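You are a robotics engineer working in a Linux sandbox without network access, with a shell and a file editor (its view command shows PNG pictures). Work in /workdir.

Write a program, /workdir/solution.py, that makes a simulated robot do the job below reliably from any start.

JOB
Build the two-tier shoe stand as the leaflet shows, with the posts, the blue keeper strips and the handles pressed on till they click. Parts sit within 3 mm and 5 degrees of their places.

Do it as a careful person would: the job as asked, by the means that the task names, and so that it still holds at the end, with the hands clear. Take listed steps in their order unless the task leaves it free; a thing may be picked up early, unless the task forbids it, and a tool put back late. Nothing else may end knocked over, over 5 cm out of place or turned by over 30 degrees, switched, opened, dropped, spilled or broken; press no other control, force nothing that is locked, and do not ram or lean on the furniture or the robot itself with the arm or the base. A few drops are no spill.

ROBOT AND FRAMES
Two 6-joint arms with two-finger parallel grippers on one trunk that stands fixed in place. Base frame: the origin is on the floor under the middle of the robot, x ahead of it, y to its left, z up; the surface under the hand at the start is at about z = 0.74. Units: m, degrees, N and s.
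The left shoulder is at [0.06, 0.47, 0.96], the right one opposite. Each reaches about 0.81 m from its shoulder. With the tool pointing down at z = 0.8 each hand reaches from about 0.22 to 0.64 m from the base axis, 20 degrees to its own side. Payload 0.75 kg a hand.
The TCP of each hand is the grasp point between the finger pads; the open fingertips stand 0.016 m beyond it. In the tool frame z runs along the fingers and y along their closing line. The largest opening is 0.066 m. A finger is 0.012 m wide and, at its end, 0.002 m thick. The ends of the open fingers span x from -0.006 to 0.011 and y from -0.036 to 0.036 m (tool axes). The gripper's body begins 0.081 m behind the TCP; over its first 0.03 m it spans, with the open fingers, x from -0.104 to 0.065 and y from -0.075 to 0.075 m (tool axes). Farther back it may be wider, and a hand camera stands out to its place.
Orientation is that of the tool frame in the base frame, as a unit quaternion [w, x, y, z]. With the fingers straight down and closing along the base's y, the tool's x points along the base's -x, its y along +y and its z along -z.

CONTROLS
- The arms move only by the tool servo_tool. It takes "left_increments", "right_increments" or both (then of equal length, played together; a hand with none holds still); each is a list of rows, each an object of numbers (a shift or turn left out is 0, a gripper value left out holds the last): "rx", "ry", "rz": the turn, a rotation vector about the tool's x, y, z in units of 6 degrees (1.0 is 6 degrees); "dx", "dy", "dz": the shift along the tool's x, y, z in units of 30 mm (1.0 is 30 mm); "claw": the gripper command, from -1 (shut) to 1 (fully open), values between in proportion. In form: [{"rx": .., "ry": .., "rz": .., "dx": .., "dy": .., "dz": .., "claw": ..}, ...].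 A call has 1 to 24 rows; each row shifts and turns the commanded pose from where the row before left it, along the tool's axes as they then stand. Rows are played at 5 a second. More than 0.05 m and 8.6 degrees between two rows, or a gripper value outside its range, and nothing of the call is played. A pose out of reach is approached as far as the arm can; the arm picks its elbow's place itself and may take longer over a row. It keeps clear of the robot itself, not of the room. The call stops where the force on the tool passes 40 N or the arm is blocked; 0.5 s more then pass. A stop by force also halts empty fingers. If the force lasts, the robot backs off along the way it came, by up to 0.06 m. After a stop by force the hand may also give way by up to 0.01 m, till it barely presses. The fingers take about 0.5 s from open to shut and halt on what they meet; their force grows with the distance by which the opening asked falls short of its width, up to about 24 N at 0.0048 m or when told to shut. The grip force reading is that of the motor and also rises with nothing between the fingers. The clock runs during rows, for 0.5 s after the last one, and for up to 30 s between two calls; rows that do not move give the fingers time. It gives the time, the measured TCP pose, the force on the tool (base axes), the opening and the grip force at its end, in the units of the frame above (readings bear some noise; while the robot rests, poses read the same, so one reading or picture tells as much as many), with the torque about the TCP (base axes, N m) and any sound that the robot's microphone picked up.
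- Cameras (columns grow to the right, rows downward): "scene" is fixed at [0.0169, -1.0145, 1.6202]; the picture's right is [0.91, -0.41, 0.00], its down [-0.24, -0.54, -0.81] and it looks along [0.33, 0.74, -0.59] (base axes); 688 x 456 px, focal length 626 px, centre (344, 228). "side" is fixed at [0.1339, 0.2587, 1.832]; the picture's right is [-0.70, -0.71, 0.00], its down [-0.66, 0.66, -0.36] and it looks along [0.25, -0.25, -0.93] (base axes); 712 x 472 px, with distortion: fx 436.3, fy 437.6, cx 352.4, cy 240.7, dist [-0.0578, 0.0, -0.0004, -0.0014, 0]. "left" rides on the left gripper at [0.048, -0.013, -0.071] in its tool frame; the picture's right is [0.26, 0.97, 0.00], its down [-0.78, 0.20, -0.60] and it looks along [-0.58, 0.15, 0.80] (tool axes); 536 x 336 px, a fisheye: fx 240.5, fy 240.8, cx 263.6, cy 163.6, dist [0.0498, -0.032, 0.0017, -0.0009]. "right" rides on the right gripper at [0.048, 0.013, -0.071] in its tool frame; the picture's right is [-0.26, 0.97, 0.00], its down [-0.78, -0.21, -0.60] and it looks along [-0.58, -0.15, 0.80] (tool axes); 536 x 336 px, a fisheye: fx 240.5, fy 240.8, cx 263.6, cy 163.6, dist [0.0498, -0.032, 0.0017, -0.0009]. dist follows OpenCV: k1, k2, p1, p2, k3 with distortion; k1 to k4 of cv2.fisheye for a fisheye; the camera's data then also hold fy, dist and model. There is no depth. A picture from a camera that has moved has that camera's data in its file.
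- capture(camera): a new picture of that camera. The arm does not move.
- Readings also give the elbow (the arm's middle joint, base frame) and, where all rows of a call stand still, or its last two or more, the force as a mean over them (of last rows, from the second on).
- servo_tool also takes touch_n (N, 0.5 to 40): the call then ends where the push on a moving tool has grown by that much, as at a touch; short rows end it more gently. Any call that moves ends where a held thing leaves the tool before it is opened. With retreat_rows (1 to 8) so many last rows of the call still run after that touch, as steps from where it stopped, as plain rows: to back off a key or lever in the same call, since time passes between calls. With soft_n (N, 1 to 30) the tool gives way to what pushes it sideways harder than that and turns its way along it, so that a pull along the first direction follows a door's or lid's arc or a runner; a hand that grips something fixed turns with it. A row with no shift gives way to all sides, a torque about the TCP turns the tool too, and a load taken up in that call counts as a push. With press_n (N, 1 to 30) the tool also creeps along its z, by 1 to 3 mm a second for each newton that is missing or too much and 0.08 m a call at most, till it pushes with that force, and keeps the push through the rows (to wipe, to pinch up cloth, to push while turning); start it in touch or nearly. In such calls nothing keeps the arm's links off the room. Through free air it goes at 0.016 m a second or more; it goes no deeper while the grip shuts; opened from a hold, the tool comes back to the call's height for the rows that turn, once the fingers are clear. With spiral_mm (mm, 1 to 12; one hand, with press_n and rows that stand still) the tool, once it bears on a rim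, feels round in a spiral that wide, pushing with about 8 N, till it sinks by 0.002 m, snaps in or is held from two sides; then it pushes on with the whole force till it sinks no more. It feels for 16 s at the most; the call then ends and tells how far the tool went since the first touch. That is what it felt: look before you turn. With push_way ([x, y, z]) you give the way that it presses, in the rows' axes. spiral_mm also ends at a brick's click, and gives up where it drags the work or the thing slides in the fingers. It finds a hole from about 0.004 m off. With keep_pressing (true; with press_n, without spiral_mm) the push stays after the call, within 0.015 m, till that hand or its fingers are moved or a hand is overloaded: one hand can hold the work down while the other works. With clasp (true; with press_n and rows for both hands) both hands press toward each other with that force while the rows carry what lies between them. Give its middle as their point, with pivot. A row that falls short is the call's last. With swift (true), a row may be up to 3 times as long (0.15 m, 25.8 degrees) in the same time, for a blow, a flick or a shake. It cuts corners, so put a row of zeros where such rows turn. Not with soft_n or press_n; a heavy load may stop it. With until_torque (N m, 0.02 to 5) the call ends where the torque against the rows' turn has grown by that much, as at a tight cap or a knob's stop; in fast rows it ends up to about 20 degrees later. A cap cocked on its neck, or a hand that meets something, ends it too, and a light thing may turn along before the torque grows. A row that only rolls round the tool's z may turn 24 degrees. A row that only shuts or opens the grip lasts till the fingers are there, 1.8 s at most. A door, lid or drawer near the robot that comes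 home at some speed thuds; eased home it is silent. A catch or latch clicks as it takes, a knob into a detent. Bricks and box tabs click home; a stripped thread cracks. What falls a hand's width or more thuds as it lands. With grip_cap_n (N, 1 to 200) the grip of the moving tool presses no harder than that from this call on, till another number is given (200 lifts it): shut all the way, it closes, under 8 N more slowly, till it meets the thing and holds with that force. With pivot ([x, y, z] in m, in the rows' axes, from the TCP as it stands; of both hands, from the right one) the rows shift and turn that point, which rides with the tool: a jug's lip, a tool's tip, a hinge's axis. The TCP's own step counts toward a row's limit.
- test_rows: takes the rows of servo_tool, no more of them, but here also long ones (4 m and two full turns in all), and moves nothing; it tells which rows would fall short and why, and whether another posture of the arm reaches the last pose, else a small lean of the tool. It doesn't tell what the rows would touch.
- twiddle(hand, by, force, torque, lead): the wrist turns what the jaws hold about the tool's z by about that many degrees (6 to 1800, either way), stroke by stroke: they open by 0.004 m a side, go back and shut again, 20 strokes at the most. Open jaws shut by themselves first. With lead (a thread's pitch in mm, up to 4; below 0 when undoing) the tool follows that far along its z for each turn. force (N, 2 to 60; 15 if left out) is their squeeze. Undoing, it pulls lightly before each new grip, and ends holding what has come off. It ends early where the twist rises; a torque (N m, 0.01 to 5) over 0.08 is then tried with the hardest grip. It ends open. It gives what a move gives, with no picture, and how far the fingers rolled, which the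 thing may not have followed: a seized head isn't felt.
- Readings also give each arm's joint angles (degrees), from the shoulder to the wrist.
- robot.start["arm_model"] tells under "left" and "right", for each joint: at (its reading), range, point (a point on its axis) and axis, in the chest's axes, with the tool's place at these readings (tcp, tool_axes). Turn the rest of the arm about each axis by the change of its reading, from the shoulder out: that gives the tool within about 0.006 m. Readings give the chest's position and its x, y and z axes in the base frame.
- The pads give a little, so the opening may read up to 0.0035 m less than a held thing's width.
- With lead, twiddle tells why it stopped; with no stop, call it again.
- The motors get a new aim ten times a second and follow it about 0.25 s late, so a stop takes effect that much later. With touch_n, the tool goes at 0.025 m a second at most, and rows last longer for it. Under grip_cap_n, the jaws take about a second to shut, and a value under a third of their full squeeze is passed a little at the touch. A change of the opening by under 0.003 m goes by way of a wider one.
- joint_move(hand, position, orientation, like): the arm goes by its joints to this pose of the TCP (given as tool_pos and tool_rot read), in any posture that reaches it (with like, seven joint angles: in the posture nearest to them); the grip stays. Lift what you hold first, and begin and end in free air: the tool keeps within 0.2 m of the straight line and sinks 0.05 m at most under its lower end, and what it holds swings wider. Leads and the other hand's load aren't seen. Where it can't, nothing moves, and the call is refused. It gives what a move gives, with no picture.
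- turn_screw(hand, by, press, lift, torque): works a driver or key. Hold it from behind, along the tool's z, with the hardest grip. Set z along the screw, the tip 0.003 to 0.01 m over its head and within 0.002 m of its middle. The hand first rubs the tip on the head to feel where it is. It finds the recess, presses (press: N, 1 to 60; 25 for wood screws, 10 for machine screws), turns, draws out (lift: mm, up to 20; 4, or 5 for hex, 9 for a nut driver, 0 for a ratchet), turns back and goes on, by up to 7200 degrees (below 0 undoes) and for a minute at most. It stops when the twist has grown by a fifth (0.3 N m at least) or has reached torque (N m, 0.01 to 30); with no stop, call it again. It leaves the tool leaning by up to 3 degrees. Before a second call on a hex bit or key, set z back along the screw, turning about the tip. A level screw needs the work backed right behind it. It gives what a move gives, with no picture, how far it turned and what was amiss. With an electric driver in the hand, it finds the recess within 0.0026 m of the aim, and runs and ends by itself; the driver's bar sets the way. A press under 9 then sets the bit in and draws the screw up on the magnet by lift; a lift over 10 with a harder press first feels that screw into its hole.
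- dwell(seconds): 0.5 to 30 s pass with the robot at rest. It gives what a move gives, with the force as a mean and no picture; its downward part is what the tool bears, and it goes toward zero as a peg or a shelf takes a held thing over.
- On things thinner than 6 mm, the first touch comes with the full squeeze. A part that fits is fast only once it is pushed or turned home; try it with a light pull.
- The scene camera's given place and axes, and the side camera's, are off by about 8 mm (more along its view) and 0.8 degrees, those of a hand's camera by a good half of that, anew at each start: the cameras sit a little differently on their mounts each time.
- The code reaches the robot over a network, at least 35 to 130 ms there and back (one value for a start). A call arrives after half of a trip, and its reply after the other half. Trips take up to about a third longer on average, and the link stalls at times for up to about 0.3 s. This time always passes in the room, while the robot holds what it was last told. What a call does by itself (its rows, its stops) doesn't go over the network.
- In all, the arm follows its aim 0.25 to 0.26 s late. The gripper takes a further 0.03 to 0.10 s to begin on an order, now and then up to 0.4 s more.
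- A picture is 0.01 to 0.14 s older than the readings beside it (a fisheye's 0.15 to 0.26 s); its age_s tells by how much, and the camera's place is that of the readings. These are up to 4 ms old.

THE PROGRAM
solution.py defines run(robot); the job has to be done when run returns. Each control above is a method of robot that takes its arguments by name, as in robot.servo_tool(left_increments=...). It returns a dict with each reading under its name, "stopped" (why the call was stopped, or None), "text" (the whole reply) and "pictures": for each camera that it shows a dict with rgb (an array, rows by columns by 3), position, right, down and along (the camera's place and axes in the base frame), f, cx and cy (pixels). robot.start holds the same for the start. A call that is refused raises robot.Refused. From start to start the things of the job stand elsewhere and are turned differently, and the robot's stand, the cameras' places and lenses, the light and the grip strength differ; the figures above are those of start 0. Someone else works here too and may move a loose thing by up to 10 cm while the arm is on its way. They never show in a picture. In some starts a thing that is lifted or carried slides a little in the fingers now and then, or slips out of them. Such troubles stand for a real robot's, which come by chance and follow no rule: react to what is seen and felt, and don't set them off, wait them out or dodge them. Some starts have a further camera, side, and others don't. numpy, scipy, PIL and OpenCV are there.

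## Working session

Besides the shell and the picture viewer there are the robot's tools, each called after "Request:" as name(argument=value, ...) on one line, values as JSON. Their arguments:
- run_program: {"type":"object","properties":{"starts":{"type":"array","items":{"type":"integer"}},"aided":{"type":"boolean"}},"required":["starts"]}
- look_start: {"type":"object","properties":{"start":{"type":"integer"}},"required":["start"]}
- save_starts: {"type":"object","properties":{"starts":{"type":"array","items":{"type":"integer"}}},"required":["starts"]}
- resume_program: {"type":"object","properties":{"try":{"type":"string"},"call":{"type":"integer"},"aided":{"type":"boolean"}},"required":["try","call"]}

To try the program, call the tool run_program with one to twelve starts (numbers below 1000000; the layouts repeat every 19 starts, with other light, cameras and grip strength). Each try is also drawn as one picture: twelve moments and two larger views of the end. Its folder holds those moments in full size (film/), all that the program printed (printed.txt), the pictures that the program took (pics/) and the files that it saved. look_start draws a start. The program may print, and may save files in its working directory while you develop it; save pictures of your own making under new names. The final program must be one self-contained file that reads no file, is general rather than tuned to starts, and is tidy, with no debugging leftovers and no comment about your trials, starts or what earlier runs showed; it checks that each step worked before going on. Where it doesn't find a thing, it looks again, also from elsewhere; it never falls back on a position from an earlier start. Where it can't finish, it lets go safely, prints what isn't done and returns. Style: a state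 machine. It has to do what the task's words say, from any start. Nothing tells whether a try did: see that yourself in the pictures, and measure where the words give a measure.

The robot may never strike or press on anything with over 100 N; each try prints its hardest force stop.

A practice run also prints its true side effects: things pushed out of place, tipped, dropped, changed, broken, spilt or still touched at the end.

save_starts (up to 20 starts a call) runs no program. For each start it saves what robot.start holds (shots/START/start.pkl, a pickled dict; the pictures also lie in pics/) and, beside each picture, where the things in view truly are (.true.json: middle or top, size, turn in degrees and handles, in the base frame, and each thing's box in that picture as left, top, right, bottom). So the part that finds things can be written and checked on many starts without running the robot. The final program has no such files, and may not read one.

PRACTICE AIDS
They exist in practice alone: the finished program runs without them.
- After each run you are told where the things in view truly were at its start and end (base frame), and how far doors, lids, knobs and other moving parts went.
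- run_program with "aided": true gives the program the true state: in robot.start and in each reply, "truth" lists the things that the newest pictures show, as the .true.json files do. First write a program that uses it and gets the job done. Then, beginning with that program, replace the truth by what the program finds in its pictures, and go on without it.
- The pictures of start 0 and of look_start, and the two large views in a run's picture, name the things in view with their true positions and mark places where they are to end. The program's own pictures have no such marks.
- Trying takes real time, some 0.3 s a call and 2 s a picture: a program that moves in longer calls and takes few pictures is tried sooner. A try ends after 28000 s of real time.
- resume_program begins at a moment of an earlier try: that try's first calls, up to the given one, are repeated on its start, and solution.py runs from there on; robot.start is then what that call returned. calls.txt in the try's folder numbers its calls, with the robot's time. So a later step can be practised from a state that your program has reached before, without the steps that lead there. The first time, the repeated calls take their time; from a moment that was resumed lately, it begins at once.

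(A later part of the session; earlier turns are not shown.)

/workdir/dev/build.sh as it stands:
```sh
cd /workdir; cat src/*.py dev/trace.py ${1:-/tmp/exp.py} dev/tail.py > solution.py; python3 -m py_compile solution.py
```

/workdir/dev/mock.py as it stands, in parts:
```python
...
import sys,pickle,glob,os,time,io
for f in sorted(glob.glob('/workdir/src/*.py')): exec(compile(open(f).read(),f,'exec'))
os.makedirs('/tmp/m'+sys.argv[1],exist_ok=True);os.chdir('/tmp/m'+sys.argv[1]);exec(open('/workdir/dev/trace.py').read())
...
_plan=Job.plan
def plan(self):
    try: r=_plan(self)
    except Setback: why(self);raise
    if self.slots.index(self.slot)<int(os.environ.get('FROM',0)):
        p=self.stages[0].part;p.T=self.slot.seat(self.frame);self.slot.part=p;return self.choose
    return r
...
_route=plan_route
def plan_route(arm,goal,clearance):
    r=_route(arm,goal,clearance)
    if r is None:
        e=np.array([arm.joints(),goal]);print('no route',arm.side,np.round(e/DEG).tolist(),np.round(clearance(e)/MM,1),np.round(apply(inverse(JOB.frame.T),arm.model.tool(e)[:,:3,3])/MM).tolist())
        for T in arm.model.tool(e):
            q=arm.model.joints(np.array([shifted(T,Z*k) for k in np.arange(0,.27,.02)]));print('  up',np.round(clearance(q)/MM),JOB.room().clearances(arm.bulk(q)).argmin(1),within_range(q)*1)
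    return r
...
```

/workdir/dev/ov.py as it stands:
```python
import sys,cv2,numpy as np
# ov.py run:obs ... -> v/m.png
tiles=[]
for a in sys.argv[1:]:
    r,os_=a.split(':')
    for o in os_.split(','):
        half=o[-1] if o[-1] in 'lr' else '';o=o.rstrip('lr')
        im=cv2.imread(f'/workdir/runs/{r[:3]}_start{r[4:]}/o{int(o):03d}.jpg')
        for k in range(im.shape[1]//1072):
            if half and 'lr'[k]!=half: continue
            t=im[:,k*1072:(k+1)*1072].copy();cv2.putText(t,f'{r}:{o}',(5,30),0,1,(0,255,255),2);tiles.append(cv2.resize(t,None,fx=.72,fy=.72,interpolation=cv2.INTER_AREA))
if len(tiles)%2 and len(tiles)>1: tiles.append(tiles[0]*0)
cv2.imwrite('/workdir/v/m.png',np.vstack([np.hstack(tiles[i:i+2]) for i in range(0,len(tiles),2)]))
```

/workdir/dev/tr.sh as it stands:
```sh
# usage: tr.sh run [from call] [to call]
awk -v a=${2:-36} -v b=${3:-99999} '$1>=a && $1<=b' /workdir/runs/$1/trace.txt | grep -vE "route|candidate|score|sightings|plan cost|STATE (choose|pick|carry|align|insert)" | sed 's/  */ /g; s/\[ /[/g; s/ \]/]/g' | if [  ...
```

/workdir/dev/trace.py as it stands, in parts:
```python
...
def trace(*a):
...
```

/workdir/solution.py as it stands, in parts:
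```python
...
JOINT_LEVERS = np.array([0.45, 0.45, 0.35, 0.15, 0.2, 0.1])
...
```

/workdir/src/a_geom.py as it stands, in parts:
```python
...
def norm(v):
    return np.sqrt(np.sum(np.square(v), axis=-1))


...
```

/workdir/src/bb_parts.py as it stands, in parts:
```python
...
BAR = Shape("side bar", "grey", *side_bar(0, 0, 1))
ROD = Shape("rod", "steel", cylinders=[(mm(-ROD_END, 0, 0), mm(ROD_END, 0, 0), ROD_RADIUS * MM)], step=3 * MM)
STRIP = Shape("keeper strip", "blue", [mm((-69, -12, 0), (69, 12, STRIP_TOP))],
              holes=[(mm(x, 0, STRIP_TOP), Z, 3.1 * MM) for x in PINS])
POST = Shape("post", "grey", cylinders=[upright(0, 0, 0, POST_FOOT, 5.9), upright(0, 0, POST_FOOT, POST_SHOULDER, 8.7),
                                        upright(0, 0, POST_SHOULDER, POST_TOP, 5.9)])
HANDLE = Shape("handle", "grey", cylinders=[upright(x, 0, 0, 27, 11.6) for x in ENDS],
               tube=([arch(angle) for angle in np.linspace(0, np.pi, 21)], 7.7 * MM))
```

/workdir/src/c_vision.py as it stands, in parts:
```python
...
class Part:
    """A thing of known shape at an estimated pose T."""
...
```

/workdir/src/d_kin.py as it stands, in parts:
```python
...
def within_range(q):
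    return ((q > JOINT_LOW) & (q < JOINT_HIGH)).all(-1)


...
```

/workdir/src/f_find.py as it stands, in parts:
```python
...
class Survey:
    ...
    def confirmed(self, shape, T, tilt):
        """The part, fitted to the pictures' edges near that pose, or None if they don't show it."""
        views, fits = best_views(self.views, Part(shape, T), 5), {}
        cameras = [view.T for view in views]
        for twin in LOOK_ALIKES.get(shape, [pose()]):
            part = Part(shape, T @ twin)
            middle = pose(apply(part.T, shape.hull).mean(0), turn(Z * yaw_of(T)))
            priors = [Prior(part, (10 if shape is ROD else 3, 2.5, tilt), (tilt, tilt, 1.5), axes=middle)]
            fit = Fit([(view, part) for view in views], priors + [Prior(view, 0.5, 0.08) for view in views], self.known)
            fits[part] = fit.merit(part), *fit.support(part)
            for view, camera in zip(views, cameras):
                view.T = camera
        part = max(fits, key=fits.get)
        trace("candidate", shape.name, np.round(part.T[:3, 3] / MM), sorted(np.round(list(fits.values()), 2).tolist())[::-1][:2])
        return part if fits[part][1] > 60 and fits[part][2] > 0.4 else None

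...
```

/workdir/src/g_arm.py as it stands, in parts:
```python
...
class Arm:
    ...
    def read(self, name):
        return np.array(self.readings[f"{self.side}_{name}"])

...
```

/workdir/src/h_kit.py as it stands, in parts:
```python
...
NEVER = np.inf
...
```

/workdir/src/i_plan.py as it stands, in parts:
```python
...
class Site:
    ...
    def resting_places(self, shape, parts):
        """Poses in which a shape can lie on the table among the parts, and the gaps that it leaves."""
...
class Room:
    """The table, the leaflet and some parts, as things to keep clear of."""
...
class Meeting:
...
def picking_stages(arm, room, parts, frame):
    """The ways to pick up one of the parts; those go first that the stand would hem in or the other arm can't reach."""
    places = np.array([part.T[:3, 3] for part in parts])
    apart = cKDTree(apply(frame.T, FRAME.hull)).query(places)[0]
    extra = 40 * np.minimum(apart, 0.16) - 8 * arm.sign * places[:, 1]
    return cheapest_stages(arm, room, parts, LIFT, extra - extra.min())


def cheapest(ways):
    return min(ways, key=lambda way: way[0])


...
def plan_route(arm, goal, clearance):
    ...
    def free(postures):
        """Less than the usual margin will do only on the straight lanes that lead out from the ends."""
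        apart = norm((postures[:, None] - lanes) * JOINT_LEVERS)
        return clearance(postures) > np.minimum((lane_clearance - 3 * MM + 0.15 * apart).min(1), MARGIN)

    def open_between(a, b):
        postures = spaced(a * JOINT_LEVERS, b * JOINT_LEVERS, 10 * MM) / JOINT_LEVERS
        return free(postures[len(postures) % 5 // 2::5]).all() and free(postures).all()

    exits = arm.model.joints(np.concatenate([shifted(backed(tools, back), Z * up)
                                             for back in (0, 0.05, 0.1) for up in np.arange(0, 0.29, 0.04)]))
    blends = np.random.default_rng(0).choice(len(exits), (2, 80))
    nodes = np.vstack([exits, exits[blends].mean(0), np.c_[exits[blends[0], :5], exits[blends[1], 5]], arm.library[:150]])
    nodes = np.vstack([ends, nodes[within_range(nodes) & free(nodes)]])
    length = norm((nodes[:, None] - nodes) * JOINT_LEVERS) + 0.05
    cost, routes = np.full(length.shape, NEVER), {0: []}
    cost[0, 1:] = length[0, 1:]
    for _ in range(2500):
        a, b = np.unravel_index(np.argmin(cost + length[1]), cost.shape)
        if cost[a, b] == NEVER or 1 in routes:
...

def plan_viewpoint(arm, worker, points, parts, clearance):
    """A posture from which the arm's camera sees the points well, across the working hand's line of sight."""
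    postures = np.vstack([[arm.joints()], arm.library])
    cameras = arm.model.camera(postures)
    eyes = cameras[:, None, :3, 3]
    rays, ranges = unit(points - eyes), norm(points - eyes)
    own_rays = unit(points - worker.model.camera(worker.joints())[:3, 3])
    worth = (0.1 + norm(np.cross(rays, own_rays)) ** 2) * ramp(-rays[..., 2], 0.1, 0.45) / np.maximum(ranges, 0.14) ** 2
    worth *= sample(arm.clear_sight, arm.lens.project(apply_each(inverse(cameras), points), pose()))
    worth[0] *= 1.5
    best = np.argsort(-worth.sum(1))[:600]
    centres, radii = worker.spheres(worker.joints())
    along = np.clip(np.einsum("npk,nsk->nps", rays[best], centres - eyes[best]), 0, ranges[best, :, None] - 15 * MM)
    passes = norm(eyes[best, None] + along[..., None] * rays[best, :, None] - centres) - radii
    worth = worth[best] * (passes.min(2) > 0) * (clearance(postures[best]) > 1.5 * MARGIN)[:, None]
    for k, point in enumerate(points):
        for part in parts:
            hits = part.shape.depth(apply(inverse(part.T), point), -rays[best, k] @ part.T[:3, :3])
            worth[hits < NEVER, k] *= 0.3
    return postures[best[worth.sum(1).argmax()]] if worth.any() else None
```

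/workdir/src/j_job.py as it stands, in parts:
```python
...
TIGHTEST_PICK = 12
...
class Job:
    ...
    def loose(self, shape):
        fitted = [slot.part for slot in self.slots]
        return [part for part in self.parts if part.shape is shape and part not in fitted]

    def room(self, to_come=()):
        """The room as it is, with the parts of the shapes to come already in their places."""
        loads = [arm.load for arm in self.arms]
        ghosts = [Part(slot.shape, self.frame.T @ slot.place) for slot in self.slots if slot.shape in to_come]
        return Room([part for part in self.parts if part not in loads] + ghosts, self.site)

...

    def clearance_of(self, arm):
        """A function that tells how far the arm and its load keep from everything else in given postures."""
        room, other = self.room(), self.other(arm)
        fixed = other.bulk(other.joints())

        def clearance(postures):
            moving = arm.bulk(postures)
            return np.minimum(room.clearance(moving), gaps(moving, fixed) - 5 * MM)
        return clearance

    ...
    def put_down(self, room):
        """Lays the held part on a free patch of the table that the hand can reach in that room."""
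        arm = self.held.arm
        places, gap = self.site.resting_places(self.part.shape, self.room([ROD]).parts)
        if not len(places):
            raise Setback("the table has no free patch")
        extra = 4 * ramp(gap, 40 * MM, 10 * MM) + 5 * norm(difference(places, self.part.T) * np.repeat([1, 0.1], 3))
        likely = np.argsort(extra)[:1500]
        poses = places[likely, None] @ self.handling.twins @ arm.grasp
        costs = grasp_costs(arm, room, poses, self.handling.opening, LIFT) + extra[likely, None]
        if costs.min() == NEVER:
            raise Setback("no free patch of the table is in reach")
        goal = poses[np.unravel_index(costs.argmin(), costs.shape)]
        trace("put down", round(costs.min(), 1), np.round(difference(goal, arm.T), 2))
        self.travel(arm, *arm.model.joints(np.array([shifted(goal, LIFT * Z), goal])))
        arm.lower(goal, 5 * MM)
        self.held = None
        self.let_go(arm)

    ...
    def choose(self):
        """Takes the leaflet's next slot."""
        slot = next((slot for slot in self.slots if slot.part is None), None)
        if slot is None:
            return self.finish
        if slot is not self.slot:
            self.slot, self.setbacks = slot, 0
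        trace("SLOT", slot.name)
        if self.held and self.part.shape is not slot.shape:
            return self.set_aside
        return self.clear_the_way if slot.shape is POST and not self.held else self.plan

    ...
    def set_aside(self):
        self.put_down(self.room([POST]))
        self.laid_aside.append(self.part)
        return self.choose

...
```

```bash
cd /workdir; export OMP_NUM_THREADS=1 OPENBLAS_NUM_THREADS=1; cat > dev/ed.py <<'E'
class F:
    def __init__(s,name):
        import glob;s.p=glob.glob('/workdir/src/'+name+'_*.py')[0] if '.' not in name else '/workdir/'+name;s.s=open(s.p).read()
    def sub(s,a,b):
        assert s.s.count(a)==1,(s.s.count(a),a);s.s=s.s.replace(a,b)
    def between(s,a,b,new):
        i=s.s.index(a);j=s.s.index(b,i);s.s=s.s[:i]+new+s.s[j:]
    def __enter__(s): return s
    def __exit__(s,t,*a):
        if t is None: open(s.p,'w').write(s.s)
E
python3 - <<'E'
exec(open('dev/ed.py').read())
with F('f') as f:
    f.sub("        return part if fits[part][1] > 60 and fits[part][2] > 0.4 else None","        merit, count, share = fits[part]\n        return part if count > 60 and share > 0.45 and merit > 0.25 * count else None")
with F('i') as f:
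    f.between("    blends = np.random","def plan_viewpoint",'''    blends = np.random.default_rng(0).choice(len(exits), (2, 60))
    detours = np.vstack([exits[blends].mean(0), np.c_[exits[blends[0], :5], exits[blends[1], 5]], arm.library[:120]])
    for nodes in (exits, np.vstack([exits, detours])):
        route = shortest_route(np.vstack([ends, nodes[within_range(nodes) & free(nodes)]]), open_between)
        if route:
            return route
    return None


''')
    f.sub("def plan_route(",'''def shortest_route(nodes, open_between):
    """A short chain of postures from the first node to the second, or None."""
    length = norm((nodes[:, None] - nodes) * JOINT_LEVERS) + 0.05
    cost, routes = np.full(length.shape, NEVER), {0: []}
    cost[0, 1:] = length[0, 1:]
    for _ in range(2500):
        a, b = np.unravel_index(np.argmin(cost + 1.3 * length[1]), cost.shape)
        if cost[a, b] == NEVER or 1 in routes:
            break
        if open_between(nodes[a], nodes[b]):
            routes[b] = routes[a] + [nodes[b]]
            cost[b] = cost[a, b] + length[b]
            cost[:, list(routes)] = NEVER
        cost[a, b] = NEVER
    trace("route", len(nodes), _, len(routes.get(1, ())))
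    return routes.get(1)


def plan_route(''')
with F('j') as f:
    f.between("    def room(self","    def clearance_of",'''    def room(self, awaited=None):
        """The room as it is, or as it will be when it is the turn of the awaited part."""
        loads, ghosts = [arm.load for arm in self.arms], []
        for slot in self.slots if awaited else ():
            if slot.part is None:
                if slot.shape is awaited.shape:
                    break
                ghosts.append(Part(slot.shape, self.frame.T @ slot.place))
        return Room([part for part in self.parts if part not in loads] + ghosts, self.site)

    def way_to_pick(self, part, room, limit=NEVER):
        cost, stages = cheapest(way for arm in self.arms for way in picking_stages(arm, room, [part], self.frame))
        return stages if cost < limit else None

    def hindrances(self):
        """Loose parts that lie too close to the ones needed now, or that the posts would hem in."""
        room, needed = self.room(), self.loose(self.slot.shape)
        if self.slot.shape is POST:
            yield from (bar for bar in self.loose(BAR) if not self.way_to_pick(bar, self.room(bar), TIGHTEST_PICK))
        if not any(self.way_to_pick(part, room) for part in needed):
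            for other in self.loose(HANDLE) + self.loose(BAR) + self.loose(STRIP):
                cleared = Room([part for part in room.parts if part is not other], self.site)
                if any(self.way_to_pick(part, cleared) for part in needed if part is not other):
                    yield other

''')
    f.between('        return self.clear_the_way if','    def plan(self)','''        return self.plan if self.held else self.clear_the_way

    def clear_the_way(self):
        """Takes up a part that lies badly, to lay it elsewhere."""
        for part in self.hindrances():
            self.stages = self.way_to_pick(part, self.room())
            if self.stages and self.laid_aside.count(part) < 2:
                return self.pick
        return self.plan

''')
    f.sub("self.put_down(self.room([POST]))","self.put_down(self.room(self.part))")
    f.sub("self.site.resting_places(self.part.shape, self.room([ROD]).parts)","self.site.resting_places(self.part.shape, room.parts)")
E
(timeout 550 python3 dev/mock.py 51 23 48 28 22 & timeout 550 python3 dev/mock.py 45 34 25 30 46 > /tmp/o2; wait; cat /tmp/o2);  grep -E "put down" /tmp/m51/trace.txt /tmp/m45/trace.txt; cat /tmp/m51/trace.txt /tmp/m45/trace.txt | awk '$3=="route" && $5>400'
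```

```text
The shoe stand is built.
51 rows 3235 calls 414 cpu 45
The shoe stand is built.
23 rows 3137 calls 403 cpu 34
The shoe stand is built.
48 rows 3569 calls 441 cpu 42
The shoe stand is built.
28 rows 3280 calls 420 cpu 42
The shoe stand is built.
22 rows 3258 calls 406 cpu 43
The shoe stand is built.
45 rows 2960 calls 396 cpu 36
The shoe stand is built.
34 rows 3238 calls 411 cpu 42
The shoe stand is built.
25 rows 3179 calls 419 cpu 46
The shoe stand is built.
30 rows 3217 calls 400 cpu 50
The shoe stand is built.
46 rows 3056 calls 403 cpu 48
/tmp/m51/trace.txt:   0    0 put down 4.1 [-0.16 -0.   -0.05 -0.   -0.   -0.06]
/tmp/m51/trace.txt:   0    0 put down 2.8 [-0.01 -0.03 -0.05 -0.   -0.    0.2 ]
/tmp/m51/trace.txt:   0    0 put down 3.2 [-0.07 -0.11 -0.05 -0.   -0.    1.59]
/tmp/m45/trace.txt:   0    0 put down 0.6 [ 0.03 -0.02 -0.05 -0.    0.    0.08]
/tmp/m45/trace.txt:   0    0 put down 2.5 [-0.03 -0.02 -0.05 -0.   -0.    0.35]
   0    0 route 184 938 2
   0    0 route 150 408 4
   0    0 route 166 959 3
   0    0 route 164 746 3
   0    0 route 173 432 3
   0    0 route 126 531 4
```

```bash
cd /workdir; echo "LIMIT=3000" > /tmp/exp.py; sh dev/build.sh
```

```text
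(no output)
```

Request:
run_program(starts=[57,58,61,62,69,73,74,75])

```text
start 57: the program ran to its end; ended at 1482 s after 927 calls; force stops 0; side effects: none; picture: runs/010_start57/film.png
truly, at the start (base frame, m): stand base frame middle [0.525, 0.042, 0.759], turned -87.0 degrees; steel rod middle [0.474, 0.483, 0.757], turned 2.0 degrees; steel rod middle [0.475, 0.452, 0.757], turned 2.0 degrees; steel rod middle [0.476, 0.421, 0.757], turned 2.0 degrees; steel rod middle [0.477, 0.39, 0.757], turned 2.0 degrees; steel rod middle [0.478, 0.359, 0.757], turned 2.0 degrees; steel rod middle [0.479, 0.328, 0.757], turned 2.0 degrees; steel rod middle [0.48, 0.297, 0.757], turned 2.0 degrees; steel rod middle [0.481, 0.266, 0.757], turned 2.0 degrees; notched side bar middle [0.504, -0.18, 0.754], turned -96.0 degrees; notched side bar middle [0.53, -0.245, 0.754], turned -90.0 degrees; corner post middle [0.322, -0.164, 0.838], turned 87.0 degrees; corner post middle [0.319, -0.219, 0.838], turned 87.0 degrees; corner post middle [0.316, -0.274, 0.838], turned 87.0 degrees; corner post middle [0.313, -0.328, 0.838], turned 87.0 degrees; arched handle middle [0.608, -0.31, 0.789], turned -97.0 degrees
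truly, at the end (base frame, m): stand base frame middle [0.524, 0.042, 0.759], turned -87.0 degrees; steel rod middle [0.47, 0.039, 0.765], turned 93.0 degrees; steel rod middle [0.578, 0.044, 0.911], turned 93.0 degrees; steel rod middle [0.541, 0.042, 0.911], turned 93.0 degrees; steel rod middle [0.505, 0.041, 0.911], turned 93.0 degrees; steel rod middle [0.469, 0.037, 0.911], turned 93.0 degrees; steel rod middle [0.506, 0.04, 0.765], turned 93.0 degrees; steel rod middle [0.542, 0.043, 0.765], turned 93.0 degrees; steel rod middle [0.578, 0.045, 0.765], turned 93.0 degrees; notched side bar middle [0.515, 0.197, 0.91], turned 93.0 degrees; notched side bar middle [0.533, -0.113, 0.91], turned -87.0 degrees; corner post middle [0.605, 0.202, 0.85], turned 90.0 degrees; corner post middle [0.425, 0.191, 0.85], turned -169.0 degrees; corner post middle [0.443, -0.118, 0.85], turned -106.0 degrees; corner post middle [0.623, -0.108, 0.85], turned -89.0 degrees; arched handle middle [0.608, -0.31, 0.789], turned -97.0 degrees
Setback: the rod is not where it was expected
Setback: the rod is not where it was expected
Setback: the rod is not where it was expected
Setback: the near right post does not go in
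Setback: the upper right keeper strip does not go in
Setback: the upper right keeper strip does not go in
Setback: the upper right keeper strip does not go in
Setback: the upper right keeper strip does not go in
Setback: the upper right keeper strip does not go in
Setback: the upper right keeper strip does not go in
Not done: upper right keeper strip, upper left keeper strip, left handle, right handle
real 2091 s, cpu 97 s

start 58: the program ran to its end; ended at 971 s after 545 calls; force stops 0; side effects: none; picture: runs/010_start58/film.png
truly, at the start (base frame, m): stand base frame middle [0.529, 0.062, 0.759], turned -86.0 degrees; steel rod middle [0.472, 0.498, 0.757], turned 1.0 degrees; steel rod middle [0.473, 0.467, 0.757], turned 1.0 degrees; steel rod middle [0.473, 0.436, 0.757], turned 1.0 degrees; steel rod middle [0.474, 0.405, 0.757], turned 1.0 degrees; steel rod middle [0.474, 0.374, 0.757], turned 1.0 degrees; steel rod middle [0.475, 0.343, 0.757], turned 1.0 degrees; steel rod middle [0.475, 0.312, 0.757], turned 1.0 degrees; steel rod middle [0.476, 0.281, 0.757], turned 1.0 degrees; notched side bar middle [0.557, -0.182, 0.754], turned -78.0 degrees; notched side bar middle [0.517, -0.251, 0.754], turned 95.0 degrees; corner post middle [0.318, -0.207, 0.838], turned 102.0 degrees; corner post middle [0.33, -0.26, 0.838], turned 102.0 degrees; corner post middle [0.342, -0.314, 0.838], turned 102.0 degrees; corner post middle [0.354, -0.368, 0.838], turned 102.0 degrees; arched handle middle [0.537, -0.325, 0.789], turned -89.0 degrees
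truly, at the end (base frame, m): stand base frame middle [0.53, 0.062, 0.759], turned -86.0 degrees; steel rod middle [0.472, 0.497, 0.757], turned 1.0 degrees; steel rod middle [0.475, 0.059, 0.765], turned 94.0 degrees; steel rod middle [0.584, 0.064, 0.911], turned 94.0 degrees; steel rod middle [0.511, 0.06, 0.911], turned 94.0 degrees; steel rod middle [0.547, 0.063, 0.911], turned 94.0 degrees; steel rod middle [0.511, 0.062, 0.765], turned 94.0 degrees; steel rod middle [0.547, 0.064, 0.765], turned 94.0 degrees; steel rod middle [0.584, 0.065, 0.765], turned 94.0 degrees; notched side bar middle [0.519, 0.217, 0.91], turned 94.0 degrees; notched side bar middle [0.54, -0.093, 0.91], turned -86.0 degrees; corner post middle [0.609, 0.223, 0.85], turned -153.0 degrees; corner post middle [0.45, -0.099, 0.85], turned -93.0 degrees; corner post middle [0.429, 0.211, 0.85], turned 11.0 degrees; corner post middle [0.63, -0.087, 0.85], turned -74.0 degrees; arched handle middle [0.537, -0.325, 0.789], turned -89.0 degrees
Setback: no rod can be brought to its place
Setback: no rod can be brought to its place
Setback: no rod can be brought to its place
Setback: no rod can be brought to its place
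Setback: no rod can be brought to its place
Setback: no rod can be brought to its place
Not done: upper rod 4, upper right keeper strip, upper left keeper strip, left handle, right handle
real 1221 s, cpu 70 s

start 61: the program ran to its end; ended at 1501 s after 895 calls; force stops 0; side effects: none; picture: runs/010_start61/film.png
truly, at the start (base frame, m): stand base frame middle [0.509, 0.176, 0.759], turned -86.0 degrees; steel rod middle [0.462, 0.599, 0.757], turned 0.0 degrees; steel rod middle [0.462, 0.568, 0.757], turned 0.0 degrees; steel rod middle [0.463, 0.537, 0.757], turned 0.0 degrees; steel rod middle [0.463, 0.506, 0.757], turned 0.0 degrees; steel rod middle [0.463, 0.475, 0.757], turned 0.0 degrees; steel rod middle [0.463, 0.444, 0.757], turned 0.0 degrees; steel rod middle [0.463, 0.413, 0.757], turned 0.0 degrees; steel rod middle [0.464, 0.382, 0.757], turned 0.0 degrees; notched side bar middle [0.563, -0.057, 0.754], turned -107.0 degrees; notched side bar middle [0.499, -0.155, 0.754], turned -87.0 degrees; corner post middle [0.347, -0.114, 0.838], turned 83.0 degrees; corner post middle [0.34, -0.168, 0.838], turned 83.0 degrees; corner post middle [0.333, -0.223, 0.838], turned 83.0 degrees; corner post middle [0.326, -0.277, 0.838], turned 83.0 degrees; arched handle middle [0.546, -0.217, 0.789], turned -93.0 degrees
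truly, at the end (base frame, m): stand base frame middle [0.507, 0.178, 0.759], turned -86.0 degrees; steel rod middle [0.453, 0.174, 0.765], turned 94.0 degrees; steel rod middle [0.525, 0.178, 0.911], turned 94.0 degrees; steel rod middle [0.453, 0.173, 0.911], turned 94.0 degrees; steel rod middle [0.488, 0.176, 0.911], turned -86.0 degrees; steel rod middle [0.56, 0.18, 0.911], turned 94.0 degrees; steel rod middle [0.488, 0.177, 0.765], turned 94.0 degrees; steel rod middle [0.525, 0.18, 0.765], turned -86.0 degrees; steel rod middle [0.56, 0.182, 0.765], turned 94.0 degrees; notched side bar middle [0.496, 0.332, 0.91], turned 94.0 degrees; notched side bar middle [0.518, 0.023, 0.91], turned -86.0 degrees; corner post middle [0.586, 0.339, 0.85], turned 128.0 degrees; corner post middle [0.607, 0.029, 0.85], turned 128.0 degrees; corner post middle [0.406, 0.326, 0.85], turned -107.0 degrees; corner post middle [0.428, 0.017, 0.85], turned -113.0 degrees; arched handle middle [0.518, 0.023, 0.972], turned -86.0 degrees
Setback: the lower right keeper strip does not go home
Setback: no loose rod is in sight
Setback: the upper rod 1 does not go home
Setback: the upper rod 1 does not go home
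Setback: the upper rod 1 does not go in
Setback: no loose rod is in sight
Setback: no rod can be brought to its place
The shoe stand is built.
real 2203 s, cpu 137 s

start 62: the program ran to its end; ended at 534 s after 306 calls; force stops 0; side effects: none; picture: runs/010_start62/film.png
truly, at the start (base frame, m): stand base frame middle [0.508, 0.039, 0.759], turned -93.0 degrees; steel rod middle [0.46, 0.499, 0.757], turned 2.0 degrees; steel rod middle [0.461, 0.468, 0.757], turned 2.0 degrees; steel rod middle [0.462, 0.437, 0.757], turned 2.0 degrees; steel rod middle [0.463, 0.406, 0.757], turned 2.0 degrees; steel rod middle [0.463, 0.375, 0.757], turned 2.0 degrees; steel rod middle [0.464, 0.344, 0.757], turned 2.0 degrees; steel rod middle [0.465, 0.313, 0.757], turned 2.0 degrees; steel rod middle [0.466, 0.282, 0.757], turned 2.0 degrees; notched side bar middle [0.525, -0.174, 0.754], turned 85.0 degrees; notched side bar middle [0.508, -0.24, 0.754], turned -99.0 degrees; corner post middle [0.355, -0.221, 0.838], turned 79.0 degrees; corner post middle [0.344, -0.275, 0.838], turned 79.0 degrees; corner post middle [0.334, -0.329, 0.838], turned 79.0 degrees; corner post middle [0.324, -0.383, 0.838], turned 79.0 degrees; arched handle middle [0.528, -0.322, 0.789], turned -88.0 degrees
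truly, at the end (base frame, m): stand base frame middle [0.508, 0.039, 0.759], turned -93.0 degrees; steel rod middle [0.46, 0.499, 0.757], turned 2.0 degrees; steel rod middle [0.489, 0.04, 0.765], turned 87.0 degrees; steel rod middle [0.462, 0.437, 0.757], turned 2.0 degrees; steel rod middle [0.463, 0.406, 0.757], turned 2.0 degrees; steel rod middle [0.463, 0.375, 0.757], turned 2.0 degrees; steel rod middle [0.452, 0.045, 0.77], turned 88.0 degrees; steel rod middle [0.526, 0.038, 0.765], turned 87.0 degrees; steel rod middle [0.562, 0.037, 0.765], turned 87.0 degrees; notched side bar middle [0.525, -0.174, 0.754], turned 85.0 degrees; notched side bar middle [0.508, -0.24, 0.754], turned -99.0 degrees; corner post middle [0.355, -0.221, 0.838], turned 79.0 degrees; corner post middle [0.344, -0.275, 0.838], turned 79.0 degrees; corner post middle [0.334, -0.329, 0.838], turned 79.0 degrees; corner post middle [0.324, -0.383, 0.838], turned 79.0 degrees; arched handle middle [0.528, -0.322, 0.789], turned -88.0 degrees
Setback: the rod is not where it was expected
Setback: the rod is not where it was expected
Setback: the rod is not where it was expected
Setback: the rod is not where it was expected
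Setback: the rod is not where it was expected
Setback: the rod is not where it was expected
Setback: the rod is not where it was expected
Not done: lower rod 4, lower right keeper strip, lower left keeper strip, far left post, far right post, near left post, near right post, left side bar, right side bar, upper rod 1, upper rod 2, upper rod 3, upper rod 4, upper right keeper strip, upper left keeper strip, left handle, right handle
real 706 s, cpu 46 s

start 69: the program ran to its end; ended at 945 s after 574 calls; force stops 0; side effects: none; picture: runs/010_start69/film.png
truly, at the start (base frame, m): stand base frame middle [0.543, 0.027, 0.759], turned -90.0 degrees; steel rod middle [0.438, 0.495, 0.757], turned 2.0 degrees; steel rod middle [0.439, 0.464, 0.757], turned 2.0 degrees; steel rod middle [0.44, 0.433, 0.757], turned 2.0 degrees; steel rod middle [0.441, 0.402, 0.757], turned 2.0 degrees; steel rod middle [0.442, 0.371, 0.757], turned 2.0 degrees; steel rod middle [0.443, 0.34, 0.757], turned 2.0 degrees; steel rod middle [0.444, 0.309, 0.757], turned 2.0 degrees; steel rod middle [0.445, 0.278, 0.757], turned 2.0 degrees; notched side bar middle [0.519, -0.185, 0.754], turned -89.0 degrees; notched side bar middle [0.484, -0.253, 0.754], turned -89.0 degrees; corner post middle [0.313, -0.189, 0.838], turned 94.0 degrees; corner post middle [0.317, -0.244, 0.838], turned 94.0 degrees; corner post middle [0.321, -0.298, 0.838], turned 94.0 degrees; corner post middle [0.325, -0.353, 0.838], turned 94.0 degrees; arched handle middle [0.542, -0.315, 0.789], turned -97.0 degrees
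truly, at the end (base frame, m): stand base frame middle [0.542, 0.027, 0.759], turned -90.0 degrees; steel rod middle [0.524, 0.028, 0.765], turned 90.0 degrees; steel rod middle [0.488, 0.028, 0.765], turned 90.0 degrees; steel rod middle [0.596, 0.025, 0.911], turned 90.0 degrees; steel rod middle [0.56, 0.026, 0.911], turned 90.0 degrees; steel rod middle [0.488, 0.026, 0.911], turned 90.0 degrees; steel rod middle [0.524, 0.026, 0.911], turned 90.0 degrees; steel rod middle [0.56, 0.026, 0.765], turned 90.0 degrees; steel rod middle [0.596, 0.027, 0.765], turned 90.0 degrees; notched side bar middle [0.543, 0.182, 0.91], turned 90.0 degrees; notched side bar middle [0.541, -0.128, 0.91], turned -90.0 degrees; corner post middle [0.633, 0.181, 0.85], turned 154.0 degrees; corner post middle [0.453, 0.182, 0.85], turned -150.0 degrees; corner post middle [0.451, -0.128, 0.85], turned -50.0 degrees; corner post middle [0.631, -0.129, 0.85], turned -12.0 degrees; arched handle middle [0.541, -0.128, 0.972], turned -91.0 degrees
The shoe stand is built.
real 1309 s, cpu 79 s

start 73: the program ran to its end; ended at 1558 s after 880 calls; force stops 0; side effects: none; picture: runs/010_start73/film.png
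truly, at the start (base frame, m): stand base frame middle [0.542, -0.024, 0.759], turned -92.0 degrees; steel rod middle [0.514, 0.45, 0.757], turned 3.0 degrees; steel rod middle [0.516, 0.419, 0.757], turned 3.0 degrees; steel rod middle [0.518, 0.388, 0.757], turned 3.0 degrees; steel rod middle [0.519, 0.357, 0.757], turned 3.0 degrees; steel rod middle [0.521, 0.326, 0.757], turned 3.0 degrees; steel rod middle [0.523, 0.295, 0.757], turned 3.0 degrees; steel rod middle [0.524, 0.264, 0.757], turned 3.0 degrees; steel rod middle [0.526, 0.233, 0.757], turned 3.0 degrees; notched side bar middle [0.557, -0.231, 0.754], turned -94.0 degrees; notched side bar middle [0.561, -0.301, 0.754], turned -91.0 degrees; corner post middle [0.379, -0.23, 0.838], turned 90.0 degrees; corner post middle [0.379, -0.285, 0.838], turned 90.0 degrees; corner post middle [0.38, -0.34, 0.838], turned 90.0 degrees; corner post middle [0.38, -0.395, 0.838], turned 90.0 degrees; arched handle middle [0.537, -0.368, 0.789], turned -85.0 degrees
truly, at the end (base frame, m): stand base frame middle [0.542, -0.024, 0.759], turned -92.0 degrees; steel rod middle [0.559, -0.024, 0.911], turned 88.0 degrees; steel rod middle [0.523, -0.023, 0.911], turned -92.0 degrees; steel rod middle [0.595, -0.026, 0.911], turned -92.0 degrees; steel rod middle [0.487, -0.023, 0.911], turned -92.0 degrees; steel rod middle [0.487, -0.021, 0.765], turned -92.0 degrees; steel rod middle [0.524, -0.024, 0.765], turned -92.0 degrees; steel rod middle [0.56, -0.025, 0.765], turned -92.0 degrees; steel rod middle [0.596, -0.025, 0.765], turned -92.0 degrees; notched side bar middle [0.537, -0.179, 0.91], turned -92.0 degrees; notched side bar middle [0.546, 0.131, 0.91], turned 88.0 degrees; corner post middle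 [0.636, 0.128, 0.85], turned 168.0 degrees; corner post middle [0.627, -0.181, 0.85], turned -51.0 degrees; corner post middle [0.447, -0.176, 0.85], turned 29.0 degrees; corner post middle [0.456, 0.134, 0.85], turned 7.0 degrees; arched handle middle [0.546, 0.131, 0.972], turned 88.0 degrees
Setback: the rod is not where it was expected
Setback: the left hand met something on its way to the post
Setback: the left hand met something on its way to the post
Setback: the left hand met something on its way to the post
Setback: the left hand met something on its way to the post
Setback: the left hand met something on its way to the post
Setback: the rod has been moved
Setback: the rod is not where it was expected
The shoe stand is built.
real 1972 s, cpu 111 s

start 74: the program ran to its end; ended at 1072 s after 669 calls; force stops 0; side effects: none; picture: runs/010_start74/film.png
truly, at the start (base frame, m): stand base frame middle [0.525, 0.046, 0.759], turned -81.0 degrees; steel rod middle [0.437, 0.49, 0.757], turned 2.0 degrees; steel rod middle [0.439, 0.459, 0.757], turned 2.0 degrees; steel rod middle [0.44, 0.428, 0.757], turned 2.0 degrees; steel rod middle [0.441, 0.397, 0.757], turned 2.0 degrees; steel rod middle [0.442, 0.366, 0.757], turned 2.0 degrees; steel rod middle [0.443, 0.335, 0.757], turned 2.0 degrees; steel rod middle [0.444, 0.304, 0.757], turned 2.0 degrees; steel rod middle [0.445, 0.273, 0.757], turned 2.0 degrees; notched side bar middle [0.472, -0.176, 0.754], turned -91.0 degrees; notched side bar middle [0.576, -0.228, 0.754], turned -88.0 degrees; corner post middle [0.298, -0.209, 0.838], turned 99.0 degrees; corner post middle [0.307, -0.264, 0.838], turned 99.0 degrees; corner post middle [0.315, -0.318, 0.838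], turned 99.0 degrees; corner post middle [0.323, -0.373, 0.838], turned 99.0 degrees; arched handle middle [0.522, -0.3, 0.789], turned -96.0 degrees
truly, at the end (base frame, m): stand base frame middle [0.524, 0.045, 0.759], turned -81.0 degrees; steel rod middle [0.507, 0.042, 0.765], turned 99.0 degrees; steel rod middle [0.439, 0.459, 0.757], turned 2.0 degrees; steel rod middle [0.44, 0.428, 0.757], turned 2.0 degrees; steel rod middle [0.441, 0.397, 0.757], turned 2.0 degrees; steel rod middle [0.442, 0.366, 0.757], turned 2.0 degrees; steel rod middle [0.471, 0.036, 0.765], turned 99.0 degrees; steel rod middle [0.542, 0.049, 0.765], turned 99.0 degrees; steel rod middle [0.578, 0.053, 0.765], turned 99.0 degrees; notched side bar middle [0.5, 0.199, 0.91], turned 99.0 degrees; notched side bar middle [0.477, -0.189, 0.754], turned -90.0 degrees; corner post middle [0.589, 0.212, 0.85], turned -172.0 degrees; corner post middle [0.46, -0.122, 0.85], turned -157.0 degrees; corner post middle [0.411, 0.184, 0.85], turned 4.0 degrees; corner post middle [0.637, -0.094, 0.85], turned -72.0 degrees; arched handle middle [0.522, -0.3, 0.789], turned -96.0 degrees
Setback: the right side bar does not go in
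Setback: the right side bar does not go in
Setback: the right side bar does not go in
Setback: the right side bar does not go in
Setback: the right side bar does not go in
Setback: the right side bar does not go in
Not done: right side bar, upper rod 1, upper rod 2, upper rod 3, upper rod 4, upper right keeper strip, upper left keeper strip, left handle, right handle
real 1572 s, cpu 87 s

start 75: the program ran to its end; ended at 590 s after 405 calls; force stops 0; side effects: none; picture: runs/010_start75/film.png
truly, at the start (base frame, m): stand base frame middle [0.534, 0.047, 0.759], turned -88.0 degrees; steel rod middle [0.469, 0.468, 0.757], turned 0.0 degrees; steel rod middle [0.469, 0.437, 0.757], turned 0.0 degrees; steel rod middle [0.47, 0.406, 0.757], turned 0.0 degrees; steel rod middle [0.47, 0.375, 0.757], turned 0.0 degrees; steel rod middle [0.47, 0.344, 0.757], turned 0.0 degrees; steel rod middle [0.47, 0.313, 0.757], turned 0.0 degrees; steel rod middle [0.47, 0.282, 0.757], turned 0.0 degrees; steel rod middle [0.47, 0.251, 0.757], turned 0.0 degrees; notched side bar middle [0.633, -0.17, 0.754], turned -93.0 degrees; notched side bar middle [0.552, -0.238, 0.754], turned -98.0 degrees; corner post middle [0.307, -0.212, 0.838], turned 98.0 degrees; corner post middle [0.315, -0.267, 0.838], turned 98.0 degrees; corner post middle [0.323, -0.321, 0.838], turned 98.0 degrees; corner post middle [0.331, -0.375, 0.838], turned 98.0 degrees; arched handle middle [0.507, -0.306, 0.789], turned -88.0 degrees
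truly, at the end (base frame, m): stand base frame middle [0.534, 0.048, 0.759], turned -88.0 degrees; steel rod middle [0.469, 0.468, 0.757], turned 0.0 degrees; steel rod middle [0.469, 0.437, 0.757], turned 0.0 degrees; steel rod middle [0.47, 0.406, 0.757], turned 0.0 degrees; steel rod middle [0.47, 0.375, 0.757], turned 0.0 degrees; steel rod middle [0.515, 0.05, 0.77], turned 92.0 degrees; steel rod middle [0.525, 0.14, 0.767], turned 70.0 degrees; steel rod middle [0.552, 0.049, 0.765], turned 92.0 degrees; steel rod middle [0.588, 0.049, 0.765], turned 92.0 degrees; notched side bar middle [0.633, -0.17, 0.754], turned -93.0 degrees; notched side bar middle [0.552, -0.238, 0.754], turned -98.0 degrees; corner post middle [0.307, -0.212, 0.838], turned 98.0 degrees; corner post middle [0.315, -0.267, 0.838], turned 98.0 degrees; corner post middle [0.323, -0.321, 0.838], turned 98.0 degrees; corner post middle [0.331, -0.375, 0.838], turned 98.0 degrees; arched handle middle [0.507, -0.306, 0.789], turned -88.0 degrees
Setback: the left arm was stopped: stopped in row 7 (left hand): the held thing left the tool; the commanded pose is now the measured one
Setback: the left arm was stopped: stopped in row 18 (left hand): the held thing left the tool; the commanded pose is now the measured one
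Setback: the lower rod 3 does not go in
Setback: the lower rod 3 does not go in
Setback: the lower rod 3 does not go in
Setback: the lower rod 3 does not go in
Setback: the lower rod 3 does not go in
Not done: lower rod 3, lower rod 4, lower right keeper strip, lower left keeper strip, far left post, far right post, near left post, near right post, left side bar, right side bar, upper rod 1, upper rod 2, upper rod 3, upper rod 4, upper right keeper strip, upper left keeper strip, left handle, right handle
real 831 s, cpu 53 s
```

View /workdir/runs/010_start69/film.png

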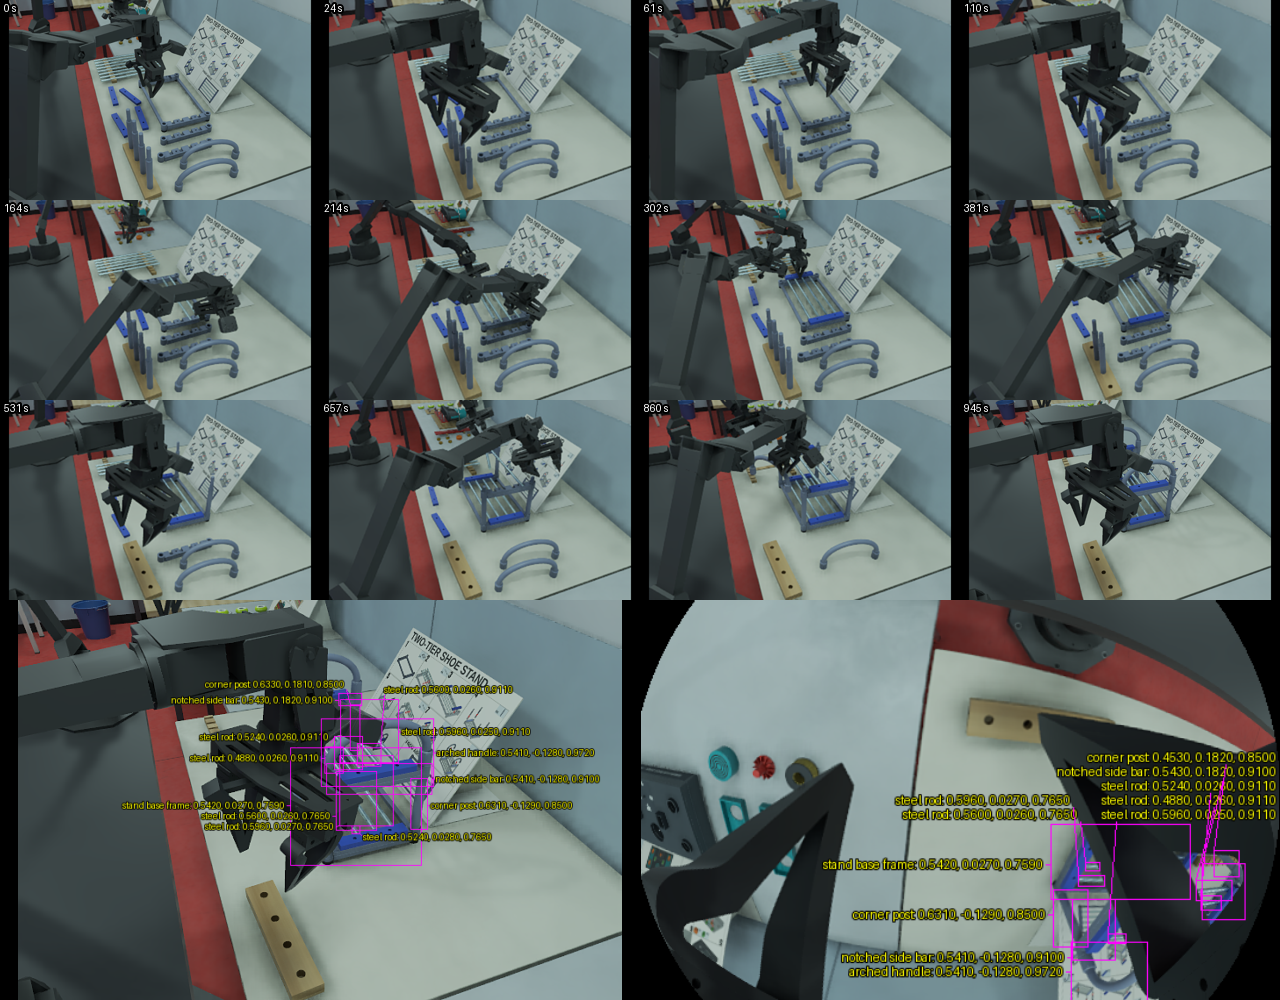

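```bash
cd /workdir; grep -n "STATE recover" runs/010_start62/trace.txt | head -3; sh dev/tr.sh 010_start62 100 160 170
```

```text
86:  88  160 STATE recover
206: 162  275 STATE recover
242: 188  323 STATE recover
 104 185 stock base frame 1676 0.96
 104 185 stock rod 217 0.69
 104 185 stock rod 176 0.66
 104 185 stock rod 83 0.42
 104 185 stock rod 83 0.49
 104 185 stock rod 89 0.39
 104 185 stock rod 102 0.45
 104 185 stock keeper strip 222 0.96
 104 185 stock keeper strip 332 0.98
 104 185 stock keeper strip 185 0.82
 104 185 stock keeper strip 64 0.81
 104 185 stock post 155 0.95
 104 185 stock post 186 0.86
 104 185 stock post 69 0.78
 104 185 stock post 107 0.83
 104 185 stock side bar 679 0.98
 104 185 stock side bar 476 0.98
 104 185 stock handle 464 0.99
 104 185 stock handle 317 0.98
 104 185 known 21
 104 185 SLOT lower rod 2
 104 185 STATE plan
 104 185 stages l(-0,1 l15^) l(-0,1 l21^)
 104 185 STATE onward
 110 195 obs 7 frame 174:0.75,399:0.88 rod 36:0.84,106:0.85
 110 195 pegs [[-0.5, 3.8, 18.5], [-1.8, 3.5, 34.1]]
 113 197 obs 8 frame 135:0.74,394:0.87 rod 40:0.93,107:0.82
 113 197 pegs [[-2.1, -0.1, 11.0], [-1.5, -0.2, 15.5]]
 114 199 lowered [0.1 0.9 1.8] [-1.2 1.2 6.3]
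 114 199 STATE press
 115 201 pressed 2 [0.8 0.3 1.6] [-6.5 6.5 6.9]
 116 202 pressed 5 [0.9 0.3 1.4] [5.4 -4.4 12.]
 116 202 STATE release
 121 206 obs 9 frame 243:0.89,431:0.83 rod 123:0.88,149:0.85
 121 206 pegs [[0.4, 0.4, -1.1], [0.3, 0.4, -0.3]]
 121 206 SLOT lower rod 3
 121 206 STATE clear_the_way
 121 206 STATE plan
 121 206 stages l(-0,1 l15^) l(-0,1 l21^)
 124 214 obs 10 rod 140:0.92
 126 217 reached [-0.5 -0.5 -0.5]
 127 218 width 0.0089 [-0.7 -0.2 -0.7]
 128 220 STATE onward
 137 239 obs 11 frame 152:0.69,228:0.86 rod 32:0.76,91:0.63
 137 239 pegs [[1.5, -3.2, 30.9], [-1.1, -3.1, 33.7]]
 140 241 obs 12 frame 145:0.76,290:0.89 rod 38:0.95,114:0.73
 140 241 pegs [[-0.9, 1.5, 15.0], [-1.9, 1.6, 15.4]]
 141 244 lowered [0.3 -0.8 0.8] [-2.5 2.4 3.3]
 141 244 STATE press
 141 244 STATE release
 146 248 obs 13 frame 222:0.78,354:0.84 rod 125:0.89,158:0.85
 146 248 pegs [[0.0, -0.4, 0.5], [-0.3, -0.4, 0.3]]
 146 248 SLOT lower rod 4
 146 248 STATE clear_the_way
 146 248 STATE plan
 146 248 stages l(0,1 l0^) l(0,1 l15^)
 149 255 obs 14 rod 141:0.93
 151 258 reached [-0.7 0.3 -0.]
 152 259 width 0.0089 [-0.8 0.2 -0.2]
 153 261 STATE onward
 159 273 obs 15 frame 144:0.75,392:0.83 rod 29:0.36,24:0.89
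 159 273 pegs [[-1.3, -0.0, 28.7], [-1.6, -0.0, 29.8]]
```

```bash
cd /workdir; sed -i 's/grep -vE "route|/grep -vE "stock|STATE (plan|clear_the|onward|press|release)|route|/' dev/tr.sh; for r in 62 57 73; do echo $r; grep -B1 "STATE recover" runs/010_start$r/trace.txt | grep obs | cut -c1-200; done; python3 dev/ov.py 010_62:6,15,16
```

```text
62
  88  160 obs 6 frame 166:0.77,68:0.88 rod 20:0.50,5:0.26 | frame -1.0 0.3 0.0 0.0 0.0 -0.1 | rod 1.2 -0.0 -2.0 -0.6 0.1 -0.3 | view -0.4 -0.0 -1.2 -0.0 -0.0 -0.0 | view 0.6 -0.1 0.1 -0.0 -0.1 -0.1
 162  275 obs 16 frame 190:0.74,387:0.86 rod 26:0.32,14:0.50 | frame 0.1 -0.1 0.0 -0.0 -0.0 0.0 | rod -0.1 -0.1 -0.0 0.2 -0.0 0.1 | view 0.2 -0.3 -1.2 0.2 0.2 0.0 | view -0.2 0.3 -0.4 -0.1 -0.1 -0.0
 188  323 obs 17 frame 140:0.76,390:0.85 rod 27:0.34,18:0.86 | frame -0.5 -0.4 0.0 0.0 0.0 -0.2 | rod 0.0 -0.1 -0.5 -0.5 0.0 -0.0 | view 0.5 -0.4 -1.1 0.0 0.0 0.1 | view -0.3 0.5 -0.6 -0.1 -0.0 -0.0
 214  370 obs 18 frame 137:0.80,374:0.82 rod 30:0.37,8:0.35 | frame -0.5 -0.3 0.0 -0.0 0.0 -0.0 | rod -0.0 -0.0 -0.2 0.1 -0.0 0.0 | view 0.4 -0.3 -1.2 0.0 0.0 0.1 | view -0.2 0.4 -0.4 -0.1 -0.1 -0.1
 243  419 obs 20 frame 179:0.70,392:0.86 rod 28:0.34,15:0.56 | frame -0.3 0.1 0.0 0.0 0.0 -0.0 | rod -0.0 -0.1 0.1 -0.3 0.0 -0.1 | view 0.6 -0.4 -0.8 0.0 0.0 0.1 | view -0.5 0.4 -0.3 -0.1 -0.0 -0.0
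 269  466 obs 21 frame 150:0.79,379:0.86 rod 29:0.36,14:0.78 | frame -0.7 -0.3 0.0 -0.0 0.0 -0.1 | rod -0.0 -0.5 -0.1 -0.0 0.0 0.1 | view 0.4 -0.4 -1.3 0.0 0.0 0.1 | view -0.3 0.4 -0.5 -0.1 -0.0 -0.0
57
  93  177 obs 6 frame 126:0.95,158:0.95 rod 18:0.37,6:0.30 | frame -0.1 0.6 0.0 0.0 -0.0 0.1 | rod -0.0 0.3 0.5 0.1 -0.0 -0.0 | view -0.0 0.2 -1.0 0.0 0.1 0.1 | view 0.0 -0.3 0.3 -0.0 -0.0 -0.1
 119  213 obs 8 frame 109:0.87,139:0.90 rod 38:0.45,6:0.26 | frame -0.0 0.2 0.0 0.0 -0.0 0.1 | rod -0.0 -0.0 -0.0 0.0 -0.0 0.1 | view -0.1 0.1 -1.3 0.0 0.1 0.1 | view 0.1 -0.1 0.1 -0.0 -0.0 -0.1
 142  248 obs 9 frame 107:0.99,147:0.94 rod 22:0.47,5:0.26 | frame -0.5 0.4 0.0 0.0 -0.0 0.1 | rod 0.4 -0.1 -0.6 0.2 0.0 0.3 | view 0.1 0.2 -0.9 0.1 0.1 0.1 | view 0.0 -0.2 0.2 -0.1 -0.0 -0.1
73
  69  121 obs 3 frame 84:0.91,83:0.82 rod 44:0.43,14:0.44 | frame 0.1 -0.2 0.0 -0.0 -0.0 -0.0 | rod -0.2 -0.1 0.6 -0.2 0.0 0.0 | view -0.1 0.3 -1.1 0.2 0.1 0.1 | view 0.0 -0.3 -0.7 -0.0 0.1 -0.1
 618 1112 obs 63 rod 49:0.32 | rod -0.5 -1.3 -0.0 -0.0 0.3 -1.9 | view 0.1 0.4 0.2 0.0 -0.0 0.0
 678 1212 obs 70 frame 225:0.94,128:0.70 bar 26:0.89,79:0.66 bar 0:0.00,0:0.00 rod 15:0.37,7:0.31 | frame 0.2 -0.1 0.0 0.0 -0.0 -0.0 | bar 0.0 -0.0 -0.1 -0.0 0.0 -0.0 | bar -0.0 0.0 -0.0 -0.0 0.0 0.0 
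```

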